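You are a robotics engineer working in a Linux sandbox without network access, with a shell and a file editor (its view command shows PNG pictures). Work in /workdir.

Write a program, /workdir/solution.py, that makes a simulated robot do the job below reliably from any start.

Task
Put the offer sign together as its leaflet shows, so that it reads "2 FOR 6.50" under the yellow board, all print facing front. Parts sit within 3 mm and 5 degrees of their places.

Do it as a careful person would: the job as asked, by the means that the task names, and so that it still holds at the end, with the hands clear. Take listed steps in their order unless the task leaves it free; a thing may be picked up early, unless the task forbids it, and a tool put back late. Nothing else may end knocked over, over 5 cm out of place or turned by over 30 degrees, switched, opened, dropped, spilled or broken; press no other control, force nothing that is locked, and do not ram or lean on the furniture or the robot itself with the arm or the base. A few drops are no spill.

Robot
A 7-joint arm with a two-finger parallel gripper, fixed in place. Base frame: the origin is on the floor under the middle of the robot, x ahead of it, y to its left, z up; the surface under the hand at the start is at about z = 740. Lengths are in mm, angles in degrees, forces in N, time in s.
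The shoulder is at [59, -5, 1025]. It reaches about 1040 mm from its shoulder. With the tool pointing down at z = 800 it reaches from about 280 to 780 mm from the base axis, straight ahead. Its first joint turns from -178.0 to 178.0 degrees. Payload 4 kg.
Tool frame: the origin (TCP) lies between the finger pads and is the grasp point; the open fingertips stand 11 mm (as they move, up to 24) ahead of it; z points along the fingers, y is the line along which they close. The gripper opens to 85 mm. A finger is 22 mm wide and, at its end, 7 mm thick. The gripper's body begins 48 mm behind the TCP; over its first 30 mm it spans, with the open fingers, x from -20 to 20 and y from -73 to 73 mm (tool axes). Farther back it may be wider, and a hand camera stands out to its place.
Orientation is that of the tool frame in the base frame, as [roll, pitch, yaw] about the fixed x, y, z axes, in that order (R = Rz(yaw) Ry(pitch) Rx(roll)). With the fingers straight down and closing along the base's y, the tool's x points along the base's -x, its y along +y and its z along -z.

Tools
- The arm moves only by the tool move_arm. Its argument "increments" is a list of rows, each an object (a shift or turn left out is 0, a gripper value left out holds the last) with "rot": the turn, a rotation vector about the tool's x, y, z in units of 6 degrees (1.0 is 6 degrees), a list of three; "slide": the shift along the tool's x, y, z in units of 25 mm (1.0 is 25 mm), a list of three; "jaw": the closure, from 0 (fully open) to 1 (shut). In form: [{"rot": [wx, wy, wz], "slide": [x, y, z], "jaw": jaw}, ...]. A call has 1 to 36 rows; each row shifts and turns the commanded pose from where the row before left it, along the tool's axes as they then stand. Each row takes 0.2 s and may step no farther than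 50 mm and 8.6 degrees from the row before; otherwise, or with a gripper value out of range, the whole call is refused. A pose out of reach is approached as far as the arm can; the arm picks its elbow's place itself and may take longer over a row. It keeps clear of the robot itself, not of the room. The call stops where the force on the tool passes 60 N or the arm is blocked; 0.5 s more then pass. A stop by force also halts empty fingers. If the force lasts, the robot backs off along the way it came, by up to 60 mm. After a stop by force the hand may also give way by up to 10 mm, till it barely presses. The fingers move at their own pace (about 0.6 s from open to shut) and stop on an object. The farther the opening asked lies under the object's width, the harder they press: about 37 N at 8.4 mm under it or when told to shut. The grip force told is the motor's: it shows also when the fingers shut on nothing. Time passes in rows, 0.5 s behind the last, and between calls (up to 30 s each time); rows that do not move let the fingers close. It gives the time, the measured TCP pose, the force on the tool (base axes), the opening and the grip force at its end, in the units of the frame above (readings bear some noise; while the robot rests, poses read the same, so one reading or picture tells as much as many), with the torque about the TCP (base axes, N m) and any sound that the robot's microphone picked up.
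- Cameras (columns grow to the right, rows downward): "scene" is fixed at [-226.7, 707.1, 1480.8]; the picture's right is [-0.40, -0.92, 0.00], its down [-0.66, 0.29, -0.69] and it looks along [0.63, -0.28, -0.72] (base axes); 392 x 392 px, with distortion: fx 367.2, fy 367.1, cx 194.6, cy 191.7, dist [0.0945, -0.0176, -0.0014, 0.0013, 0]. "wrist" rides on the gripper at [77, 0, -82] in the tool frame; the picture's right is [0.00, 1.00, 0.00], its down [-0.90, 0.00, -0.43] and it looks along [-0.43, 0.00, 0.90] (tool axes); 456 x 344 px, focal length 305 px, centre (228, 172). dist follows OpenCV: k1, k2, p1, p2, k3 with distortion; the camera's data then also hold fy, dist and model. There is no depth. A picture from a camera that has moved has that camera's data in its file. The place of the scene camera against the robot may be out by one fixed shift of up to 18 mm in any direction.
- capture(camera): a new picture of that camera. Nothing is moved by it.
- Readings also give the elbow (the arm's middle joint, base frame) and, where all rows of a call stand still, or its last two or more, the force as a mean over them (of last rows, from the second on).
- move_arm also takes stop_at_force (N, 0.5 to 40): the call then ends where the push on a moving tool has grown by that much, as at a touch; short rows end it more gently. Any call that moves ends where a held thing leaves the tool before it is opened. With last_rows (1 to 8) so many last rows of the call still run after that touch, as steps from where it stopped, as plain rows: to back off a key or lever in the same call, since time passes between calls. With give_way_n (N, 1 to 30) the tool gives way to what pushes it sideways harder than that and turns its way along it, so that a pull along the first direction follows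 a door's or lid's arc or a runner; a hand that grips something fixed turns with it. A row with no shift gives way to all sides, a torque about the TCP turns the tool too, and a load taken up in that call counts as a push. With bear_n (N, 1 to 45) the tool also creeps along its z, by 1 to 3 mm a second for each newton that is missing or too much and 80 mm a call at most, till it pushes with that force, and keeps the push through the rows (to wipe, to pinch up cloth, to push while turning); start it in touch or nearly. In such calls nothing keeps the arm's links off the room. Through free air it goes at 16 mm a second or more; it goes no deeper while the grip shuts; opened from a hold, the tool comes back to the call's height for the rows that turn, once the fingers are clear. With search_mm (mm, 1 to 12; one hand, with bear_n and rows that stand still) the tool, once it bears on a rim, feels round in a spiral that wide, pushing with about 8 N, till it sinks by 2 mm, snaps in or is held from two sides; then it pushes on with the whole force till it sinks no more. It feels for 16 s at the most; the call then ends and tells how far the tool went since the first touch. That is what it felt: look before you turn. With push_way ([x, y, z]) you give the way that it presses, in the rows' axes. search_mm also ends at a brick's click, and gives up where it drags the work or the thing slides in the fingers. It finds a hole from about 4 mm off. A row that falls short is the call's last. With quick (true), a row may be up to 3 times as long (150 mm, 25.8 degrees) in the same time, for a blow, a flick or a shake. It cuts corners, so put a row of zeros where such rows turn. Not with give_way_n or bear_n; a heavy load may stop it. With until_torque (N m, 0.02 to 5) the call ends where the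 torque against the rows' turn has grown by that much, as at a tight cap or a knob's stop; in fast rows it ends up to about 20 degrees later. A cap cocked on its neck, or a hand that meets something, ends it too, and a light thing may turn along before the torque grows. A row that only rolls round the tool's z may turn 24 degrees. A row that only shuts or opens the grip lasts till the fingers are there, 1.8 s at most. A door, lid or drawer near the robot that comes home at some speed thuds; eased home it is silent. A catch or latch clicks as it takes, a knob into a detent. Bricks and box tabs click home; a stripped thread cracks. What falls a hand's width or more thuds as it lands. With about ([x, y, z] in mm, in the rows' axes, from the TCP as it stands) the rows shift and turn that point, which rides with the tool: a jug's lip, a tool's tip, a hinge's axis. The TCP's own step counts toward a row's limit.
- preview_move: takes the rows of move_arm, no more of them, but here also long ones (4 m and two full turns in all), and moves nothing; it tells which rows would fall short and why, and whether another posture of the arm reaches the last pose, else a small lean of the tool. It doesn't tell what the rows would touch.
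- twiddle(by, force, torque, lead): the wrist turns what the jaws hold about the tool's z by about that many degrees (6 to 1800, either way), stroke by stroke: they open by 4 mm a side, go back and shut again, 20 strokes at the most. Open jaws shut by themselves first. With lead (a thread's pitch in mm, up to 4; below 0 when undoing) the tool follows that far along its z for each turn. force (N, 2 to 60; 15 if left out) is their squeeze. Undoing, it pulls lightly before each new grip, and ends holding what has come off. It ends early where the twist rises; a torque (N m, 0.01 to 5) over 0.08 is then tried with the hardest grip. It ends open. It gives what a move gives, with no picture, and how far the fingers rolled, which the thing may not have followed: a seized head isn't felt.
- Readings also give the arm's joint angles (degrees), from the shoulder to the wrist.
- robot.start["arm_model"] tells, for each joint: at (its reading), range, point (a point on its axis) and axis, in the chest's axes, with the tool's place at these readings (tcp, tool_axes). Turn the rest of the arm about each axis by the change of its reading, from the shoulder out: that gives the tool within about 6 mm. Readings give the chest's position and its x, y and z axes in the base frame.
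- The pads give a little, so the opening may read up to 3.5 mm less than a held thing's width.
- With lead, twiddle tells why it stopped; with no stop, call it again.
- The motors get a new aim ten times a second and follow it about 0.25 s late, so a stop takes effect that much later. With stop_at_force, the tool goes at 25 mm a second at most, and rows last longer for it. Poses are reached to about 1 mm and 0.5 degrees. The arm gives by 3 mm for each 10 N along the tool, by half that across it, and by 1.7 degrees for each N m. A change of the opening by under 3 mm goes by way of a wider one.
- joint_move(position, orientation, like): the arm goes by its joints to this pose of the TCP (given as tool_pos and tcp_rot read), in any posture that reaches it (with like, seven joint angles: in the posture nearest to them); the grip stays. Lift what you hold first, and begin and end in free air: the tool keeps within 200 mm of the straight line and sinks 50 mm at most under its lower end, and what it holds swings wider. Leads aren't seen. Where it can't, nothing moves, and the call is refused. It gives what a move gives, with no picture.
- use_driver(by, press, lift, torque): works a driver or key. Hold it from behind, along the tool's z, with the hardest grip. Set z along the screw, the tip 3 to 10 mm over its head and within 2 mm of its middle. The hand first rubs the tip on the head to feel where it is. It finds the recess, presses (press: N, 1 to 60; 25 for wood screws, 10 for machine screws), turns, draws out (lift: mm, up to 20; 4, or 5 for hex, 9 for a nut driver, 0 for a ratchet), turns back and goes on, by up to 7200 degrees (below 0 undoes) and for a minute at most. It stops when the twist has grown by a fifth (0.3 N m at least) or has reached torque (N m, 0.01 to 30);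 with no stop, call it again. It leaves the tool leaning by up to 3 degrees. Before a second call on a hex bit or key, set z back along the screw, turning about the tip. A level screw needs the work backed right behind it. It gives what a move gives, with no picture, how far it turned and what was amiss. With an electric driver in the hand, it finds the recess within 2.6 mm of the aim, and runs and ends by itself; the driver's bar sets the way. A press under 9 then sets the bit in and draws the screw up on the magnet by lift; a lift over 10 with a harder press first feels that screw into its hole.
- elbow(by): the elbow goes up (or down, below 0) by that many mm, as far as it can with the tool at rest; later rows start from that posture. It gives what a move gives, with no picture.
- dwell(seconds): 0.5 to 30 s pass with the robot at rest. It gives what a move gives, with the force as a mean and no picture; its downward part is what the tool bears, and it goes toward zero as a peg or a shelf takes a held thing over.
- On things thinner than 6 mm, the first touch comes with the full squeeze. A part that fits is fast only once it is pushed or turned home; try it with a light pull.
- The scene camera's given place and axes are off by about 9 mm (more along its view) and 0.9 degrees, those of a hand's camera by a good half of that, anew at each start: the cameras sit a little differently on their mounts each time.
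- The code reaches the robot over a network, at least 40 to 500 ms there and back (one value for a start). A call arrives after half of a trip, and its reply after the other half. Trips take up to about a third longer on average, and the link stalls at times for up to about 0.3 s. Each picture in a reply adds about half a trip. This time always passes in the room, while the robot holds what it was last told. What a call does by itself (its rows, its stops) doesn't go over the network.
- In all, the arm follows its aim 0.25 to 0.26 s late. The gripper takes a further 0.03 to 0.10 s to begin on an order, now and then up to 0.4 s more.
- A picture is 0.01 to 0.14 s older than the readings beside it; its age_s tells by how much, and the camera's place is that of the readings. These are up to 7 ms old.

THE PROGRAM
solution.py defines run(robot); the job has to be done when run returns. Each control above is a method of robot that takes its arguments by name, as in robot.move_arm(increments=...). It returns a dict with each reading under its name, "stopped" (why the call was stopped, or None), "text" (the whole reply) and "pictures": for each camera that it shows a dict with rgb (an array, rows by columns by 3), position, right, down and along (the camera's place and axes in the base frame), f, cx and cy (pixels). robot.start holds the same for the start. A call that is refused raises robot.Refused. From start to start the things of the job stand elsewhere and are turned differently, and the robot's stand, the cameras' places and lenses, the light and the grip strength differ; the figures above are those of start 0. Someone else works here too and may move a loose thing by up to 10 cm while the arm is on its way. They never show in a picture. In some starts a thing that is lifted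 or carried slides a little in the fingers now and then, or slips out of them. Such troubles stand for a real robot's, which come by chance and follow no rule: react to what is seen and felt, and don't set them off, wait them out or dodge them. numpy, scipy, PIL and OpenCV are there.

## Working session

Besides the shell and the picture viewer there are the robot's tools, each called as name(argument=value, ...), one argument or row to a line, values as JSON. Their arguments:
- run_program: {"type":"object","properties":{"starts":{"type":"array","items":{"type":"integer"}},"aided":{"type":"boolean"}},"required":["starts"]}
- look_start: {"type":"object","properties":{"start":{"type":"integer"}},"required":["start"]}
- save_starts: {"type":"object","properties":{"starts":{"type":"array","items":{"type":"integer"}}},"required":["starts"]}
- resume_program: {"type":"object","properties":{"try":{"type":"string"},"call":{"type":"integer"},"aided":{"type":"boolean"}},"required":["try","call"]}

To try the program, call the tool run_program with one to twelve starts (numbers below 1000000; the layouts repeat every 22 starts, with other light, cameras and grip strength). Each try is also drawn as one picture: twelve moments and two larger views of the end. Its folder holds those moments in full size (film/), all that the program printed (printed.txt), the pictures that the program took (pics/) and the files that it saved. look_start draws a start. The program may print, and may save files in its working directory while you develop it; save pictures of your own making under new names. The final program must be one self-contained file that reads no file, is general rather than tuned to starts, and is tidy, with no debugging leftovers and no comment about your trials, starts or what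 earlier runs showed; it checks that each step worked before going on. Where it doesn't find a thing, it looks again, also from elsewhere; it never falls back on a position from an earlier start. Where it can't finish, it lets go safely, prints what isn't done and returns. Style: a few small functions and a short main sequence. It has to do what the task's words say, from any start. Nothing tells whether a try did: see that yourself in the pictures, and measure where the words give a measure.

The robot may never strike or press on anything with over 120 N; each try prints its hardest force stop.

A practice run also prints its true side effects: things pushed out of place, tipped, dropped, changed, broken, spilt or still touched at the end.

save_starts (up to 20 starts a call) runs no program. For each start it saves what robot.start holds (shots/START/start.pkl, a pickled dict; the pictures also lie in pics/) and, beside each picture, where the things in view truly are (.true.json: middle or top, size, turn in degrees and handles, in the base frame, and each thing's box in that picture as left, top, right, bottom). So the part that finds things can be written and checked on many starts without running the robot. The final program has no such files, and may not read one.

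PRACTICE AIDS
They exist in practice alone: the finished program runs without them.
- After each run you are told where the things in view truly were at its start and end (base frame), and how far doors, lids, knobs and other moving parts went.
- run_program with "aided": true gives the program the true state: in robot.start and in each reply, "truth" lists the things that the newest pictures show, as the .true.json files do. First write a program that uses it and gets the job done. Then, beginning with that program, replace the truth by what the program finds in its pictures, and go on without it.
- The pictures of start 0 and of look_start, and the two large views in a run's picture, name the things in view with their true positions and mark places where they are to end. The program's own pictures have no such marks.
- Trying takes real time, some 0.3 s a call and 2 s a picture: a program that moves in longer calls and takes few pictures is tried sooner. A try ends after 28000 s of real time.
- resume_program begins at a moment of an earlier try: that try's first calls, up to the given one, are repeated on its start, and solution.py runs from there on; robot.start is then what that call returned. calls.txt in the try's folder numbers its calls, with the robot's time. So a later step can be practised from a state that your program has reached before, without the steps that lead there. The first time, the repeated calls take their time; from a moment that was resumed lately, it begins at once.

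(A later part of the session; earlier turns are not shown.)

View /workdir/pics/a.png

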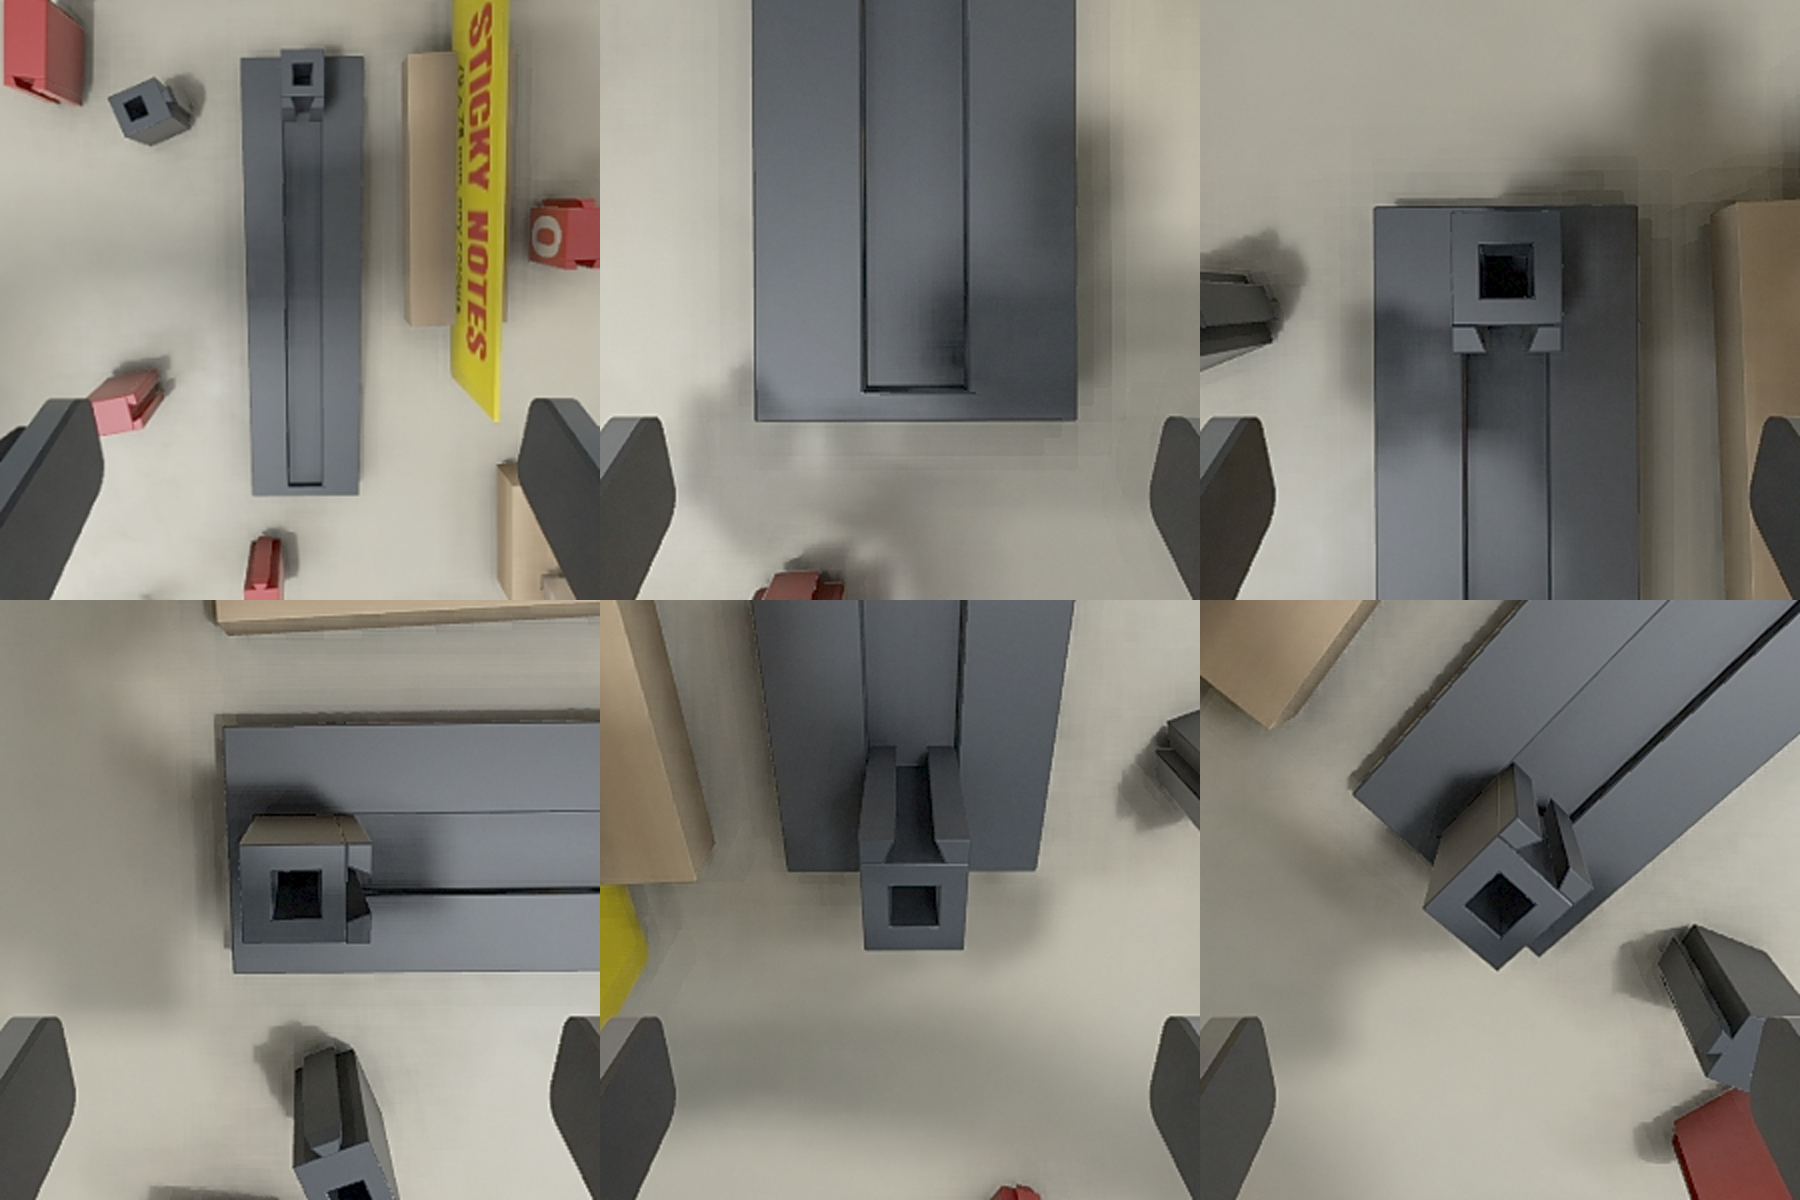

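View /workdir/pics/b.png

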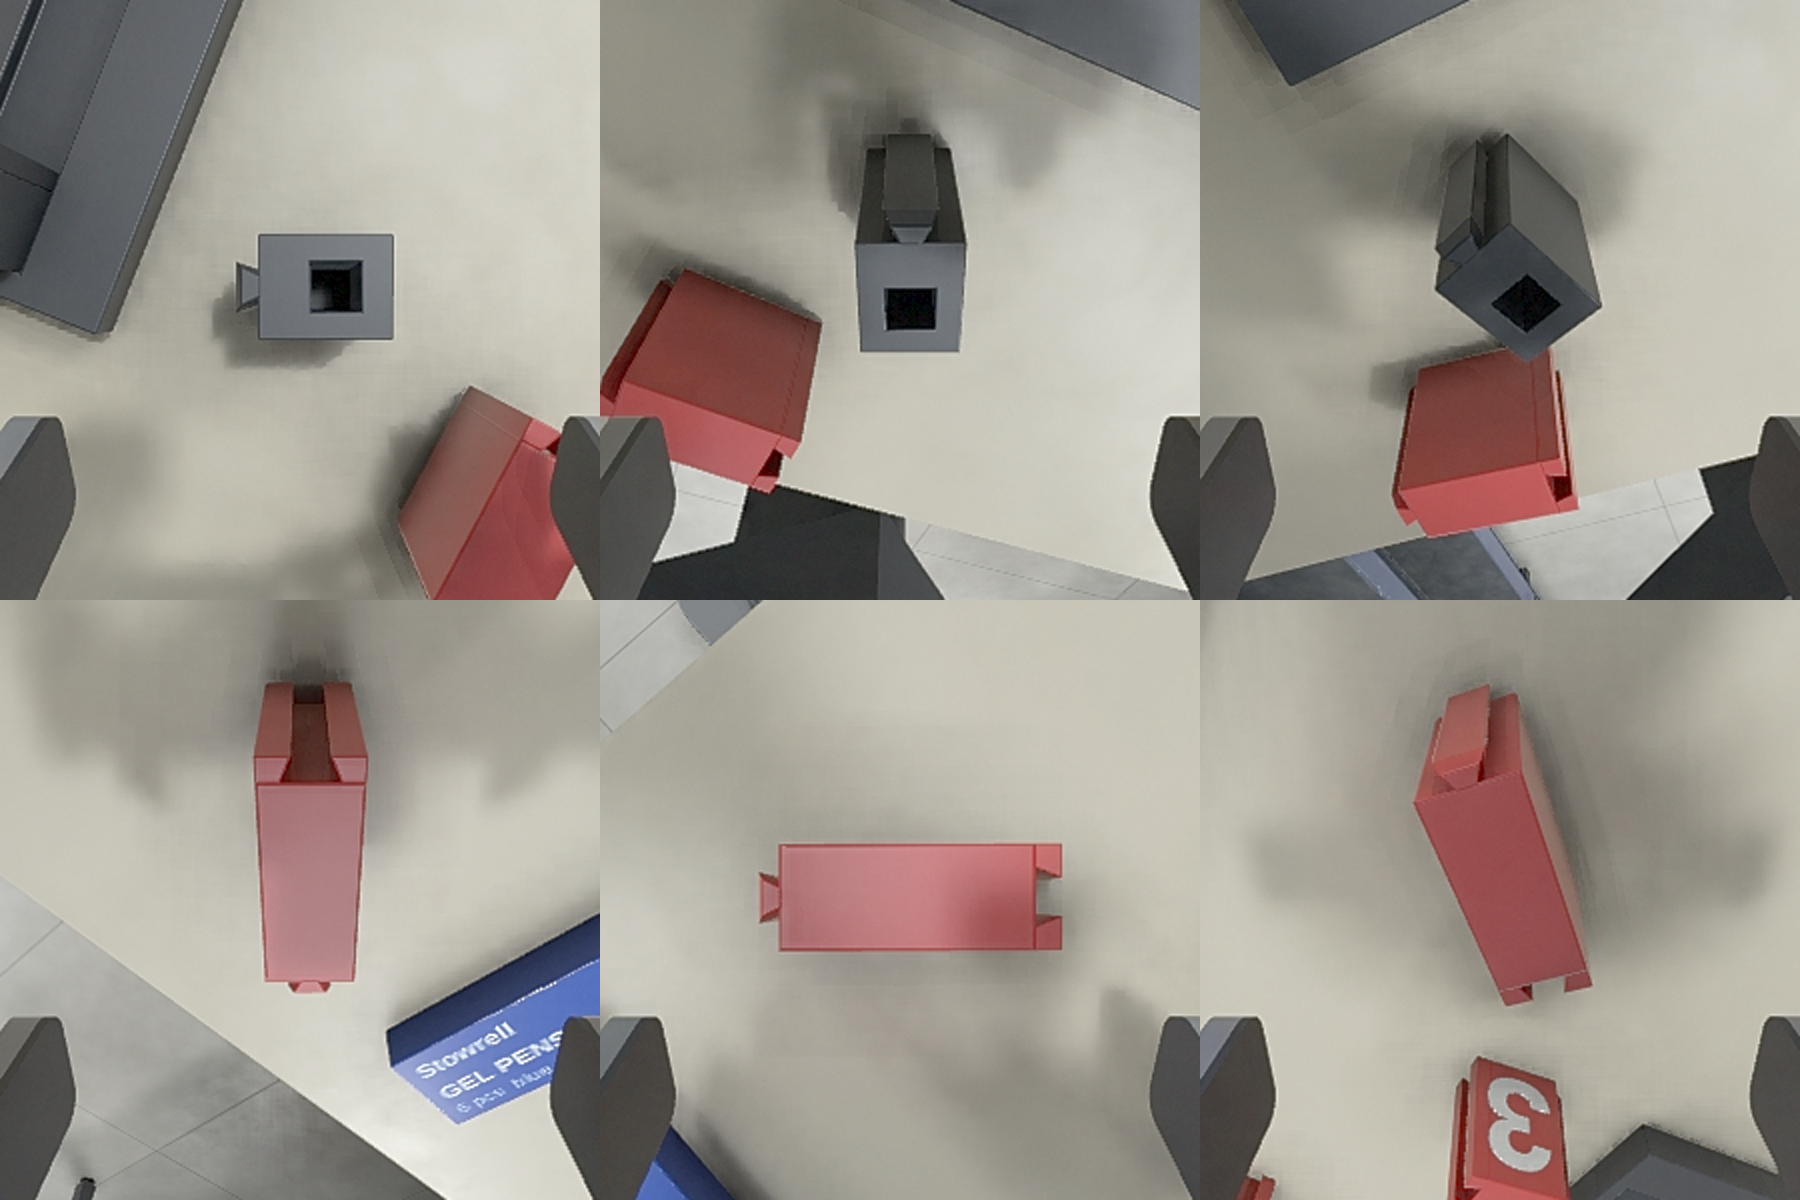

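```bash
cd /workdir; cat > dev/base.py <<'EOF'
import numpy as np, cv2, pickle
from scipy.spatial.transform import Rotation as Rot

def unit(v):
    v=np.asarray(v,float); return v/np.linalg.norm(v)
def wrap(a): return (a+180)%360-180
def Rz(a): return Rot.from_euler('z',a,degrees=True).as_matrix()
def down_pose(az, tilt=0.0):
    """tool x (the camera's side) points to azimuth az"""
    a=np.radians(az); x=np.array([np.cos(a),np.sin(a),0]); z=np.array([0,0,-1.]); y=np.cross(z,x)
    return np.column_stack([x,y,z])@Rot.from_euler('y',-tilt,degrees=True).as_matrix()
def heading(p,R):
    az=np.degrees(np.arctan2(R[1,0]+R[0,1],R[0,0]-R[1,1])); b=np.degrees(np.arctan2(p[1],p[0]-60))
    return b,wrap(az-b),Rot.from_matrix(down_pose(az).T@R).as_rotvec()
class Arm:
    def __init__(s,robot):
        s.r=robot; s.last=robot.start; s.sync(); s.n=0; s.verbose=False
    def sync(s):
        s.p=np.array(s.last['tool_pos'],float); s.R=Rot.from_euler('xyz',s.last['tcp_rot'],degrees=True).as_matrix()
    def rows(s,p,R,step=40,rstep=8):
        b0,h0,t0=heading(s.p,s.R); b1,h1,t1=heading(p,R); da=wrap(b1-b0)+h1-h0
        n=int(max(1,np.ceil(np.linalg.norm(p-s.p)/step),np.ceil((abs(da)+np.degrees(np.linalg.norm(t1-t0)))/rstep)))
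        Rs=[down_pose(b0+h0+da*i/n)@Rot.from_rotvec(t0+(t1-t0)*i/n).as_matrix() for i in range(n+1)]
        return [{'rot':(Rot.from_matrix(Rs[i].T@Rs[i+1]).as_rotvec(degrees=True)/6).tolist(),'slide':(Rs[i].T@(p-s.p)/n/25).tolist()} for i in range(n)]
    def go(s,p,R=None,jaw=None,step=40,rstep=8,still=0,**kw):
        p=np.array(p,float); R=s.R if R is None else R
        rows=s.rows(p,R,step,rstep)+[{} for _ in range(still)]
        if jaw is not None: rows[0]['jaw']=jaw
        for i in range(0,len(rows),36):
            s.last=s.r.move_arm(increments=rows[i:i+36],**kw)
            if s.last['stopped']: print('STOP',s.last['stopped']); break
        s.sync()
        if s.verbose or np.linalg.norm(s.p-p)>3: print('go',np.round(p,1),'err',np.round(s.p-p,1),np.round(Rot.from_matrix(R.T@s.R).as_rotvec(degrees=True),1),'F',s.last['ft_force'],'w',s.last['gripper_width'],s.last['grasp_force'],'j7',s.last['joint angles'][6])
        if not s.last['stopped']: s.p,s.R=p,R
        return s.last
    def look(s,target,az,tilt,dist):
        R=down_pose(az,tilt); along=R@np.array([-0.431,0,0.902])
        p=np.array(target,float)-dist*along-R@np.array([77,0,-82.])
        return s.go(p,R,still=3)
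    def snap(s):
        r={**s.last,**s.r.capture(camera='wrist')}; s.n+=1
        pickle.dump(r,open('v%02d.pkl'%s.n,'wb')); return r
EOF
cat dev/base.py > solution.py; cat >> solution.py <<'EOF'
def run(robot):
    a=Arm(robot)
    T={}
    for t in robot.start['truth']: T.setdefault(t['name'],t)
    def at(name,off):
        t=T[name]; return np.array(t['centre'])+Rz(t['yaw'])@np.array(off,float)
    def shot(name,off,daz,tilt,dist):
        a.look(at(name,off),T[name]['yaw']+daz,tilt,dist); a.snap()
    shot('grooved post',[0,0,52],0,-10,200)
    shot('grooved post',[0,0,52],90,-25,125)
    shot('grooved post',[0,0,52],45,10,125)
    shot('grooved post',[0,0,30],0,20,155)
    shot('grooved post',[0,0,30],-90,20,185)
    a.go(a.p+[0,0,50])
    shot('offer board',[117,0,39],-90,-25,135)
    shot('offer board',[-117,0,39],-90,-25,135)
    shot('offer board',[-117,0,0],-90,20,170)
    a.verbose=True
    a.go(a.p+[0,0,100])
    y=T['grooved post']['yaw']
    a.go(at('grooved post',[0,0,110]),down_pose(y),jaw=0.55,still=3); a.snap()
    a.go(at('grooved post',[0,0,45]),step=10,still=3); a.snap()
    print(a.go(a.p,jaw=1,still=3)['text']); a.snap()
    a.go(a.p+[0,0,120],step=10,still=3); a.snap()
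    a.go([230,540,960],down_pose(45)); a.go([230,540,900],down_pose(45,-60),still=3); a.snap()
    print(a.go([230,540,790],step=5,stop_at_force=4)['text']); a.snap()
    print(a.go(a.p,jaw=0,still=3)['text'])
    a.go([230,540,900]); a.look([260,570,750],135,-25,260); r=a.snap()
    print([t for t in r['truth'] if 'post' in t['name']])
    t=min([t for t in r['truth'] if t['name']=='grooved post'],key=lambda t:t['centre'][2])
    a.look(t['centre'],135,-25,150); a.snap()
    a.look(t['centre'],135,15,160); a.snap()
    a.look(t['centre'],-45,15,180); a.snap()
    a.go(a.p+[0,0,100])
    for j in (0.2,0.4,0.6,0.7,0.8,0.9,1.0): a.go(a.p,jaw=j,still=3)
    a.snap()
    a.go(at('sign foot',[-120,0,90]),down_pose(T['sign foot']['yaw']+180),jaw=0.4)
    a.go(at('sign foot',[-120,0,25]),step=10); a.go(a.p,jaw=1,still=3); a.snap()
    a.go(a.p+[0,0,20],step=2,stop_at_force=15); print(robot.dwell(seconds=2)['text']); print(a.snap()['truth'][0])
    a.go(a.p+[0,0,-20],step=2,stop_at_force=15); a.go(a.p,jaw=0.3,still=3)
    a.go(a.p+[0,0,150]); print(robot.dwell(seconds=2)['text'])
    c=robot.start['pictures']['scene']
    for az in (60,-30):
        a.go(c['position']+380*c['along']+[0,0,-50],down_pose(az),still=3); r=robot.capture(camera='scene'); pickle.dump({**a.last,**r},open('sc%d.pkl'%az,'wb'))
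EOF
```

```text
(no output)
```

run_program(
  starts=[9],
  aided=true,
)

```text
start 9: the program ran to its end; ended at 153 s after 70 calls; force stops 0; side effects: none; picture: runs/007_start9/film.png
truly, at the start (base frame, mm): sign foot middle [394.0, 401.0, 771.0], turned -44.0 degrees; figure two block middle [363.0, 270.0, 765.0], turned 57.0 degrees; word block middle [489.0, 122.0, 765.0], turned 94.0 degrees; figure six block middle [667.0, 292.0, 765.0], turned -143.0 degrees; figure five block middle [108.0, 606.0, 765.0], turned 114.0 degrees; figure zero block middle [475.0, 540.0, 765.0], turned -42.0 degrees; end piece middle [259.0, 414.0, 765.0], turned -112.0 degrees; grooved post middle [607.0, 419.0, 798.0], turned -130.0 degrees; grooved post middle [647.0, 385.0, 798.0], turned -130.0 degrees; offer board middle [416.0, 511.0, 785.0], turned -41.0 degrees; pen carton middle [594.0, 64.0, 749.0], turned 44.0 degrees; brown mailer left inner wall middle [689.0, 12.0, 741.0], turned to 0.0 degrees (shut 90.0, open 0.0); figure three block middle [518.0, 245.0, 765.0], turned -40.0 degrees; brown mailer left wall top middle [713.0, -12.0, 741.0], turned to 0.0 degrees (shut 90.0, open 0.0); brown mailer left front ear middle [685.0, -102.0, 741.0], turned to -0.0 degrees (shut 90.0, open 0.0); brown mailer left outer wall middle [736.0, -36.0, 741.0], turned to -0.0 degrees (shut 90.0, open 0.0)
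truly, at the end (base frame, mm): sign foot middle [394.0, 401.0, 771.0], turned -44.0 degrees; figure two block middle [363.0, 270.0, 765.0], turned 57.0 degrees; word block middle [489.0, 122.0, 765.0], turned 94.0 degrees; figure six block middle [667.0, 292.0, 765.0], turned -143.0 degrees; figure five block middle [108.0, 606.0, 765.0], turned 114.0 degrees; figure zero block middle [475.0, 540.0, 765.0], turned -42.0 degrees; end piece middle [259.0, 414.0, 765.0], turned -112.0 degrees; grooved post middle [607.0, 419.0, 798.0], turned -130.0 degrees; grooved post middle [647.0, 385.0, 798.0], turned -130.0 degrees; offer board middle [416.0, 511.0, 785.0], turned -41.0 degrees; card holder middle [415.0, 510.0, 751.0], turned -41.0 degrees; figure eight block middle [193.0, 394.0, 765.0], turned -50.0 degrees; sign leaflet middle [662.0, 622.0, 873.0], turned -45.0 degrees
truly, parts that move: brown mailer left inner wall turns from 90 (shut) to 0 (open) degrees: 0 at the start, 0 to 0 on the way, 0 at the end; brown mailer left wall top turns from 90 (shut) to 0 (open) degrees: 0 at the start, 0 to 0 on the way, 0 at the end; brown mailer left front ear turns from 90 (shut) to 0 (open) degrees: -0 at the start, -0 to -0 on the way, -0 at the end; brown mailer left outer wall turns from 90 (shut) to 0 (open) degrees: -0 at the start, -0 to -0 on the way, -0 at the end
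50.6
go [622.1 403.9 975.5] err [-177.2 -180.7  -11. ] [38.7 -4.2 53.3] F [0.2, -0.6, 0.1] w 51.0 0.1 j7 -50.6
go [622.1 403.9 975.5] err [-177.2 -180.6  -11. ] [38.7 -4.2 53.3] F [0.6, -0.1, 0.7] w 34.6 0.1 j7 -50.6
go [622.1 403.9 975.5] err [-177.2 -180.7  -11. ] [38.7 -4.2 53.3] F [-0.1, 0.8, 0.2] w 25.2 0.0 j7 -50.6
go [622.1 403.9 975.5] err [-177.2 -180.7  -11. ] [38.7 -4.2 53.3] F [-0.4, 0.0, 0.8] w 17.0 0.2 j7 -50.6
go [622.1 403.9 975.5] err [-177.2 -180.7  -11. ] [38.7 -4.2 53.3] F [1.0, 0.7, -0.7] w 9.1 0.0 j7 -50.6
go [622.1 403.9 975.5] err [-177.2 -180.7  -11. ] [38.7 -4.2 53.3] F [-0.4, 0.5, 0.8] w 0.0 27.0 j7 -50.6
go [307.7 484.4 861. ] err [98.6 69.7 22.1] [-23.5   3.7  61.5] F [-0.4, 0.1, 0.2] w 51.8 0.1 j7 55.0
go [307.7 484.4 796. ] err [121.3  79.2  26.1] [-23.5   3.9  61.6] F [-0.7, -0.8, 0.5] w 51.8 0.1 j7 55.2
go [307.7 484.4 796. ] err [121.1  79.2  26.3] [-23.5   3.9  61.6] F [-0.9, 0.8, 0.1] w 0.1 26.4 j7 55.3
go [307.7 484.4 816. ] err [114.   76.2  25.5] [-23.5   3.9  61.6] F [-0.7, -0.2, -0.9] w 0.1 26.4 j7 55.3
clock: 137.6
tool_pos: [421.7, 560.6, 841.4]
tcp_rot: [162.4, -14.5, 75.8]
ft_force: [0.4, 0.4, -0.3]
mean force: [-0.1, -0.08, 0.1]
ft_torque: [-0.02, 0.0, -0.01]
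gripper_width: 0.1
grasp_force: 26.1
joint angles: [97.8, 78.2, 93.1, 78.5, -81.3, 72.7, 55.3]
elbow: [14.8, 412.6, 1103.1]
chest position: [0.2, 0.2, 1024.9]
chest axes: [[1.0, 0.0, 0.0], [0.0, 1.0, 0.0], [0.0, 0.0, 1.0]]
{'name': 'sign foot', 'centre': [394.0, 401.0, 771.0], 'size': [278.0, 72.0, 62.0], 'yaw': -44.0, 'tilt': 0, 'foot_top_z': [740.0, 802.0]}
go [307.7 484.4 796. ] err [121.4  79.6  27.1] [-23.5   3.9  61.6] F [0.8, 0.1, 0.1] w 0.1 26.5 j7 55.2
go [307.7 484.4 796. ] err [121.3  79.5  27.2] [-23.5   3.9  61.6] F [0.3, 0.7, 0.6] w 59.8 0.0 j7 55.2
go [307.7 484.4 946. ] err [68.1 56.2 15.6] [-23.5   3.9  61.6] F [-0.1, -0.2, 0.5] w 59.8 0.0 j7 53.5
clock: 146.2
tool_pos: [376.4, 540.1, 960.6]
tcp_rot: [162.4, -14.5, 75.8]
ft_force: [-0.3, -0.1, 0.9]
mean force: [-0.21, 0.0, 0.0]
ft_torque: [-0.03, 0.01, 0.02]
gripper_width: 59.8
grasp_force: 0.0
joint angles: [103.6, 68.0, 100.7, 79.1, -71.4, 81.3, 53.5]
elbow: [-20.8, 386.3, 1176.1]
chest position: [0.2, 0.2, 1024.9]
chest axes: [[1.0, 0.0, 0.0], [0.0, 1.0, 0.0], [0.0, 0.0, 1.0]]
go [ -40.8  534.3 1082.8] err [321.8 178.8 -44.6] [-8.3 21.8 28.8] F [-0.3, 0.2, 0.5] w 59.8 0.0 j7 -43.2
go [ -40.8  534.3 1082.8] err [321.7 179.4 -45.8] [21.9  8.4 28.9] F [0.1, 0.0, -0.6] w 59.8 0.0 j7 -133.0
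```

```bash
cd /workdir; grep -E '^(go|STOP|\[|[a-z]+ [a-z]+ [a-z]+ )' runs/007_start9/printed.txt | grep -v 'joints allow' | head -22 | cut -c1-330; cat > dev/vs.py <<'EOF'
import sys,pickle,numpy as np,cv2
# vs.py out run cols scale crop(x0,y0,x1,y1) ids...
out,run,cols,sc=sys.argv[1],sys.argv[2],int(sys.argv[3]),float(sys.argv[4]); x0,y0,x1,y1=map(int,sys.argv[5].split(','))
L=[]
for i in sys.argv[6:]:
    d=pickle.load(open(f'{run}/v{int(i):02d}.pkl','rb'))['pictures']['wrist']['rgb']
    im=cv2.resize((255*(d/255.)**0.75).astype('uint8')[y0:y1,x0:x1],None,fx=sc,fy=sc,interpolation=cv2.INTER_CUBIC)
    cv2.putText(im,i,(3,14),0,0.5,(0,255,255)); L.append(im)
while len(L)%cols: L.append(L[0]*0)
cv2.imwrite(out,np.vstack([np.hstack(L[i:i+cols]) for i in range(0,len(L),cols)])[...,::-1])
EOF
python3 dev/vs.py pics/a.png runs/007_start9 4 1 0,0,456,344 $(seq 1 18)
```

```text
go [612.2 425.1 948.5] err [-12.3 -43.    9.9] [  5.5  -1.  -31.6] F [1.0, -0.1, 0.8] w 85.3 0.1 j7 -133.4
go [581.  440.8 868.1] err [-16.4 -60.3  10. ] [ 14.3  -0.3 -28.7] F [0.3, -0.1, 0.0] w 85.3 0.1 j7 -72.8
go [605.5 436.4 884.3] err [-16.9 -47.   10.5] [ -4.9  -1.  -31.5] F [-0.1, -0.7, 0.1] w 85.3 0.0 j7 -84.8
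go [600.4 411.2 885.8] err [ -3.6 -46.4   9.9] [-11.   -1.  -30.1] F [-0.2, -0.7, -0.1] w 85.3 0.0 j7 -114.0
go [582.8 439.3 906.8] err [  4.8 -68.   -6.6] [ 48.8   3.5 137.3] F [-0.1, -0.9, -0.9] w 85.3 0.1 j7 -39.3
go [582.8 439.3 956.8] err [  3.5 -68.  -33. ] [ 48.6   4.8 137.6] F [0.1, -0.2, 0.6] w 85.3 0.0 j7 -40.1
go [526.5 459.8 852.1] err [ 94.3 -77.4  13.8] [ -8.9 -22.3  29.3] F [0.1, -0.3, 0.5] w 85.3 0.0 j7 -175.6
go [349.9 613.3 852.1] err [203.  -30.1  20.6] [-27.9 -24.   54.7] F [0.2, 0.1, -0.5] w 85.3 0.1 j7 123.5
go [314.  572.  853.3] err [188.2  25.9   3.8] [ 19.  -24.   58.7] F [0.6, -0.9, 0.2] w 85.3 0.1 j7 130.4
go [314.  572.  953.3] err [151.   10.5  -3.5] [ 19.  -23.9  58.8] F [-0.5, -0.4, 0.6] w 85.3 0.1 j7 133.7
go [607. 419. 908.] err [-116.4 -156.4  -51.6] [ -1.8 -24.   61.7] F [0.6, -0.3, 0.0] w 38.3 0.1 j7 -154.7
go [607. 419. 843.] err [ -91.9 -146.   -44.3] [ -1.7 -24.1  61.7] F [-0.8, -0.3, 3.4] w 42.5 1.1 j7 -155.1
go [607. 419. 843.] err [ -92.5 -145.9  -46.6] [ -1.9 -24.   61.7] F [-0.1, -0.3, -0.4] w 28.7 20.1 j7 -154.9
go [607. 419. 963.] err [-135.6 -165.2  -55.9] [ -1.9 -24.   61.7] F [-0.3, 0.6, 0.0] w 28.7 20.5 j7 -155.4
go [230. 540. 960.] err [170.  101.7 -18.1] [ 4.  23.6 61.7] F [0.0, 0.3, 0.3] w 28.7 20.4 j7 -55.5
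go [230. 540. 900.] err [190.9 111.3 -13.8] [-51.4  23.7  34.1] F [0.0, 0.5, 0.1] w 28.7 19.8 j7 -101.6
go [230. 540. 790.] err [210.  117.8  46.2] [-51.2  23.7  34.1] F [0.2, 0.7, 0.1] w 28.7 20.1 j7 -114.6
go [230. 540. 790.] err [209.9 117.7  46.7] [-51.3  23.7  34.2] F [-0.4, -0.1, 0.2] w 85.0 0.2 j7 -114.4
go [230. 540. 900.] err [171.1 100.7  37.5] [-51.1  23.5  34.2] F [0.7, -0.9, 0.2] w 85.0 0.0 j7 -92.0
go [283.1 546.9 903. ] err [146.9  48.8  42.2] [-47.3   4.2  45.8] F [-0.3, 0.1, -0.6] w 85.0 0.1 j7 74.1
[{'name': 'grooved post', 'centre': [607.0, 419.0, 798.0], 'size': [14.0, 14.0, 105.0], 'yaw': -130.0, 'tilt': 0, 'foot_top_z': [746.0, 851.0]}, {'name': 'grooved post', 'centre': [647.0, 385.0, 798.0], 'size': [14.0, 14.0, 105.0], 'yaw': -130.0, 'tilt': 0, 'foot_top_z': [746.0, 851.0]}, {'name': 'post holder', 'centre': [627.0,
go [630.8 395.2 841.1] err [-142.1 -164.5   -2.4] [-47.3   4.2  45.8] F [-0.1, 0.6, 0.6] w 85.0 0.0 j7 148.0
```

View /workdir/pics/a.png

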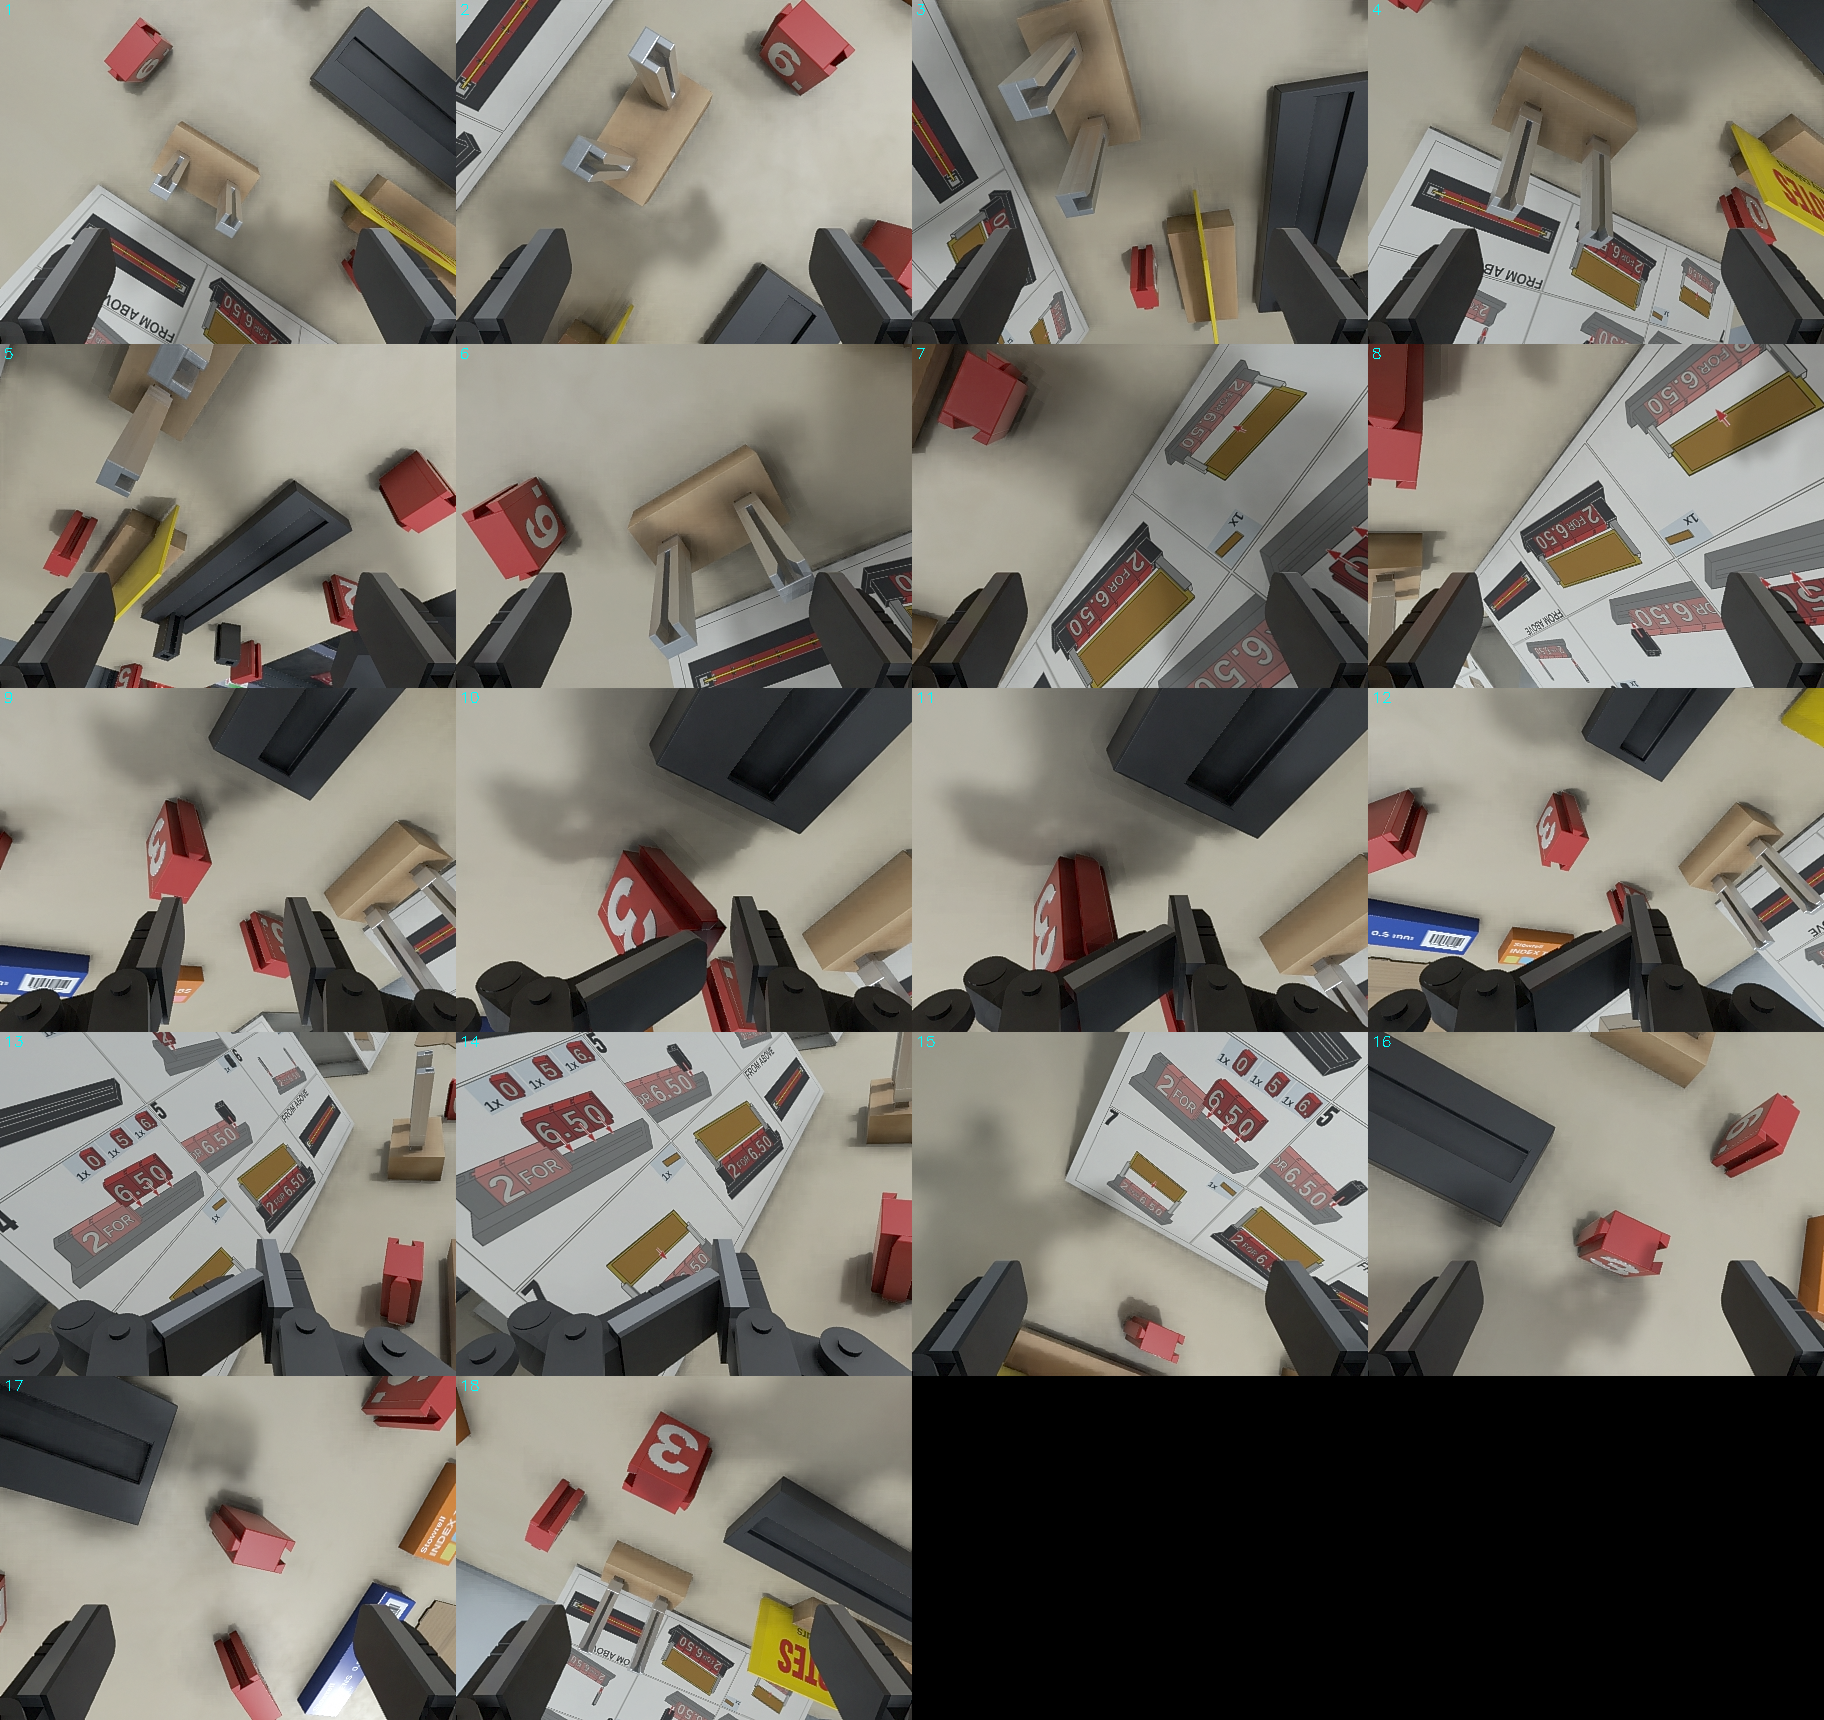

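```bash
cd /workdir; cat > dev/kin.py <<'EOF'
class Kin:
    def __init__(s,start):
        m=start['arm_model']; s.at=np.array(m['at']); s.lim=np.array(m['range'])
        A=np.array(start['chest axes']).T; o=np.array(start['chest position'])
        s.pt=np.array(m['point'])@A.T+o; s.ax=np.array(m['axis'])@A.T
        s.p=A@np.array(m['tcp'])+o; s.R=A@np.array(m['tool_axes']).T
    def fk(s,q):
        R=np.eye(3); t=np.zeros(3); P=[];Z=[]
        for Ri,pt,ax in zip(Rot.from_rotvec(s.ax*np.radians(q-s.at)[:,None]).as_matrix(),s.pt,s.ax):
            P.append(R@pt+t); Z.append(R@ax); t=t+R@(pt-Ri@pt); R=R@Ri
        return R@s.p+t,R@s.R,np.array(P),np.array(Z)
    def ik(s,p,R):
        b,h,_=heading(p,R); q0=np.array([b,40,0,70,0,70,h]); q=q0.copy()
        W=np.array([1,1,.05,1,1,1,1.]); lo,hi=s.lim[:,0]+10,s.lim[:,1]-10
        for i in range(60):
            q=np.clip(q,lo,hi); pp,RR,P,Z=s.fk(q)
            e=np.r_[(p-pp)/300,Rot.from_matrix(R@RR.T).as_rotvec()]
            if np.linalg.norm(e)<1e-3: return q
            J=np.vstack([np.cross(Z,pp-P).T/300,Z.T]); w=W.copy()
            for k in range(2):
                d=w*((J*w).T@np.linalg.solve((J*w)@(J*w).T+1e-5*np.eye(6),e))
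                w[((q<=lo)&(d<0))|((q>=hi)&(d>0))]=0
            d=np.degrees(d); q=q+d*min(1,20/np.abs(d).max())
EOF
cat dev/base.py dev/kin.py > solution.py; cat >> solution.py <<'EOF'
def run(robot):
    a=Arm(robot); K=Kin(robot.start)
    rows=a.rows(np.array([612.2,425.1,948.5]),down_pose(-130,-10)); print(len(rows))
    print(robot.move_arm(increments=rows[:36])['text'][:420])
    print(robot.preview_move(increments=rows[36:]))
    r=robot.move_arm(increments=rows[36:]); print(r['text'], r.keys())
    for p,az,t in (([612.2,425.1,948.5],-130,-10),([300,400,950],135,0),([300,400,950],-45,0),([300,400,950],-120,0),([100,800,950],-100,30)):
        R=down_pose(az,t); q=K.ik(np.array(p),R); print('ik',None if q is None else np.round(q))
        if q is None: continue
        try:
            r=robot.joint_move(position=p,orientation=Rot.from_matrix(R).as_euler('xyz',degrees=True).tolist(),like=q.tolist())
            print(r['clock'],r['tool_pos'],r['tcp_rot'],r['joint angles'],np.round(K.fk(np.array(r['joint angles']))[0],1))
            for i in range(2):
                r=robot.move_arm(increments=[{'slide':[0,0,.4]},{},{'slide':[0,0,-.4]},{}]); print(r['clock'],r['tool_pos'],r['tcp_rot'],r['joint angles'])
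        except robot.Refused as e: print('refused',e)
EOF
```

```text
(no output)
```

run_program(
  starts=[9],
)

```text
start 9: the program ran to its end; ended at 62 s after 15 calls; force stops 0; side effects: none; picture: runs/008_start9/film.png
truly, at the start (base frame, mm): sign foot middle [394.0, 401.0, 771.0], turned -44.0 degrees; figure two block middle [363.0, 270.0, 765.0], turned 57.0 degrees; word block middle [489.0, 122.0, 765.0], turned 94.0 degrees; figure six block middle [667.0, 292.0, 765.0], turned -143.0 degrees; figure five block middle [108.0, 606.0, 765.0], turned 114.0 degrees; figure zero block middle [475.0, 540.0, 765.0], turned -42.0 degrees; end piece middle [259.0, 414.0, 765.0], turned -112.0 degrees; grooved post middle [607.0, 419.0, 798.0], turned -130.0 degrees; grooved post middle [647.0, 385.0, 798.0], turned -130.0 degrees; offer board middle [416.0, 511.0, 785.0], turned -41.0 degrees; pen carton middle [594.0, 64.0, 749.0], turned 44.0 degrees; brown mailer left inner wall middle [689.0, 12.0, 741.0], turned to 0.0 degrees (shut 90.0, open 0.0); figure three block middle [518.0, 245.0, 765.0], turned -40.0 degrees; brown mailer left wall top middle [713.0, -12.0, 741.0], turned to 0.0 degrees (shut 90.0, open 0.0); brown mailer left front ear middle [685.0, -102.0, 741.0], turned to -0.0 degrees (shut 90.0, open 0.0); brown mailer left outer wall middle [736.0, -36.0, 741.0], turned to -0.0 degrees (shut 90.0, open 0.0)
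truly, at the end (base frame, mm): sign foot middle [394.0, 401.0, 771.0], turned -44.0 degrees; figure two block middle [363.0, 270.0, 765.0], turned 57.0 degrees; word block middle [489.0, 122.0, 765.0], turned 94.0 degrees; figure six block middle [667.0, 292.0, 765.0], turned -143.0 degrees; figure five block middle [108.0, 606.0, 765.0], turned 114.0 degrees; figure zero block middle [475.0, 540.0, 765.0], turned -42.0 degrees; end piece middle [259.0, 414.0, 765.0], turned -112.0 degrees; grooved post middle [607.0, 419.0, 798.0], turned -130.0 degrees; grooved post middle [647.0, 385.0, 798.0], turned -130.0 degrees; offer board middle [416.0, 511.0, 785.0], turned -41.0 degrees
truly, parts that move: brown mailer left inner wall turns from 90 (shut) to 0 (open) degrees: 0 at the start, 0 to 0 on the way, 0 at the end; brown mailer left wall top turns from 90 (shut) to 0 (open) degrees: 0 at the start, 0 to 0 on the way, 0 at the end; brown mailer left front ear turns from 90 (shut) to 0 (open) degrees: -0 at the start, -0 to -0 on the way, -0 at the end; brown mailer left outer wall turns from 90 (shut) to 0 (open) degrees: -0 at the start, -0 to -0 on the way, -0 at the end
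grees about the base axes)', 'would fall short': 'row 1, 2, 3, 4 (row 1: joint 4 at its end (1 is at the shoulder); short by 10.0 mm and 7.0 degrees; no clear posture reaches the last pose from here; it does with the tool turned by [23.0, -19.0, 0.0] degrees about the base axes)', 'pictures': {}}
clock: 8.8
tool_pos: [599.7, 383.0, 958.1]
tcp_rot: [-179.8, -8.9, -98.2]
ft_force: [1.0, -0.1, 0.8]
ft_torque: [0.0, 0.01, 0.06]
gripper_width: 85.3
grasp_force: 0.1
joint angles: [38.3, 70.0, 7.6, 2.0, -0.6, 114.2, -133.8]
elbow: [371.5, 238.6, 1170.9]
out of reach, approached as far as the arm can: row 1 (row 1: joint 4 at its end (1 is at the shoulder); short by 10.0 mm and 7.0 degrees)
joints allow a turn about the tool's z of: [40.0, -300.0]
chest position: [0.2, 0.2, 1024.9]
chest axes: [[1.0, 0.0, 0.0], [0.0, 1.0, 0.0], [0.0, 0.0, 1.0]] dict_keys(['stopped', 'text', 'clock', 'tool_pos', 'tcp_rot', 'ft_force', 'ft_torque', 'gripper_width', 'grasp_force', 'joint angles', 'elbow', 'out of reach, approached as far as the arm can', "joints allow a turn about the tool's z of", 'chest position', 'chest axes', 'pictures'])
ik None
ik [59. 26. -0. 91.  0. 63. 76.]
20.1 [299.9, 400.2, 950.5] [179.8, 0.2, 134.8] [57.8, 26.2, -1.8, 90.7, 1.2, 62.9, 74.8] [300.8 400.3 950.9]
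21.5 [299.9, 400.3, 949.9] [179.8, 0.2, 134.7] [57.7, 26.3, -2.0, 90.8, 1.3, 62.8, 74.7]
22.8 [299.8, 400.2, 949.8] [179.8, 0.2, 134.7] [57.5, 26.3, -2.3, 90.8, 1.4, 62.8, 74.6]
ik [  59.   26.   -0.   91.    0.   63. -104.]
32.6 [300.2, 400.1, 950.2] [-179.9, 0.1, -44.8] [59.5, 26.2, 1.1, 90.8, -0.7, 62.9, -103.0] [300.6 400.1 950.1]
33.9 [300.1, 399.9, 950.0] [-179.9, 0.2, -44.8] [59.5, 26.2, 1.1, 90.9, -0.7, 62.8, -103.0]
35.3 [300.3, 400.5, 949.7] [-179.9, 0.2, -44.8] [59.5, 26.2, 1.1, 90.8, -0.7, 62.8, -103.0]
ik [  79.   28.   30.   92.  -15.   65. -165.]
39.1 [300.1, 400.1, 950.0] [180.0, -0.2, -120.1] [78.3, 27.9, 29.3, 91.3, -14.6, 64.9, -165.6] [300.1 399.9 949.8]
40.5 [300.3, 400.1, 950.1] [180.0, -0.2, -120.0] [78.2, 27.9, 29.3, 91.2, -14.6, 64.9, -165.5]
41.9 [299.8, 399.9, 949.8] [180.0, -0.2, -120.0] [78.3, 27.8, 29.3, 91.4, -14.6, 64.8, -165.6]
ik [ 86.  54.  -8.  47.  14.  50. 165.]
59.1 [100.0, 800.0, 949.9] [-180.0, 29.9, -100.2] [85.0, 54.2, -10.8, 46.3, 17.2, 51.1, 163.3] [100.4 800.1 950.7]
60.5 [100.1, 799.9, 950.0] [-180.0, 29.9, -100.2] [85.0, 54.2, -10.9, 46.3, 17.4, 51.1, 163.2]
61.8 [99.4, 800.0, 949.7] [-180.0, 29.9, -100.2] [85.0, 54.3, -11.1, 46.2, 17.5, 51.2, 163.1]
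```

```bash
cd /workdir; python3 - <<'EOF'
b=open('dev/base.py').read()
b=b.replace("s.n=0; s.verbose=False","s.n=0; s.verbose=False; s.K=Kin(robot.start)")
b=b.replace("        rows=s.rows(p,R,step,rstep)+","        if s.K.ik(p,R) is None: print('unreachable',p); return s.last\n        rows=s.rows(p,R,step,rstep)+")
b=b.replace("if not s.last['stopped']: s.p,s.R=p,R","if not s.last['stopped'] and np.linalg.norm(s.p-p)<4: s.p,s.R=p,R")
open('dev/base.py','w').write(b)
EOF
cat dev/base.py dev/kin.py > solution.py; cat >> solution.py <<'EOF'
def run(robot):
    a=Arm(robot)
    T={}
    for t in robot.start['truth']: T.setdefault(t['name'],t)
    def at(name,off):
        t=T[name]; return np.array(t['centre'])+Rz(t['yaw'])@np.array(off,float)
    def shot(name,off,daz,tilt,dist):
        a.look(at(name,off),T[name]['yaw']+daz,tilt,dist); a.snap()
    def say(r): print({k:v for k,v in r.items() if k not in ('text','truth','pictures','chest axes','chest position','elbow','joint angles','tcp_rot') and 'joints' not in k})
    shot('grooved post',[0,0,52],0,-10,200)
    shot('grooved post',[0,0,52],-90,-25,125)
    shot('grooved post',[0,0,52],-45,10,125)
    shot('grooved post',[0,0,30],0,20,155)
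    shot('grooved post',[0,0,30],-90,20,185)
    a.go(a.p+[0,0,50])
    shot('offer board',[117,0,39],-110,-25,135)
    shot('offer board',[-117,0,39],-130,0,135)
    shot('offer board',[0,0,0],-110,20,270)
    a.verbose=True
    y=T['grooved post']['yaw']
    a.go(at('grooved post',[0,0,110]),down_pose(y),jaw=0.55,still=3); a.snap()
    a.go(at('grooved post',[0,0,45]),step=10,still=3); a.snap()
    say(a.go(a.p,jaw=1,still=3)); a.snap()
    a.go(a.p+[0,0,120],step=10,still=3); a.snap()
    P=np.array([130,700,0.])
    a.go(P+[0,0,960],down_pose(170)); a.go(P+[0,0,900],down_pose(170,-65),still=3); a.snap()
    say(a.go(P+[0,0,790],step=5,stop_at_force=4)); a.snap()
    say(a.go(a.p,jaw=0,still=3))
    a.go(P+[0,0,900]); a.look(P+[-40,0,750],170,-25,260); r=a.snap()
    t=min([t for t in r['truth'] if t['name']=='grooved post'],key=lambda t:t['centre'][2]); print(t)
    a.verbose=False
    a.look(t['centre'],80,-25,150); a.snap()
    a.look(t['centre'],190,15,160); a.snap()
    a.look(t['centre'],245,15,180); a.snap()
    a.go(a.p+[0,0,100])
    a.go(at('sign foot',[-120,0,130]),down_pose(T['sign foot']['yaw']+180),jaw=0.4)
    a.go(at('sign foot',[-120,0,25]),step=10); say(a.go(a.p,jaw=1,still=3)); a.snap()
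    a.go(a.p+[0,0,20],step=2,stop_at_force=15); say(robot.dwell(seconds=2)); print(a.snap()['truth'][0])
    a.go(a.p+[0,0,-20],step=2,stop_at_force=15); a.go(a.p,jaw=0.3,still=3)
    a.go(a.p+[0,0,150]); say(robot.dwell(seconds=2))
    a.go(a.p,jaw=.75,still=3)
    c=robot.start['pictures']['scene']
    for az in (60,150):
        a.go(c['position']+380*c['along']+[0,0,-50],down_pose(az),still=3); r=robot.capture(camera='scene'); pickle.dump({**a.last,**r},open('sc%d.pkl'%az,'wb'))
EOF
```

```text
(no output)
```

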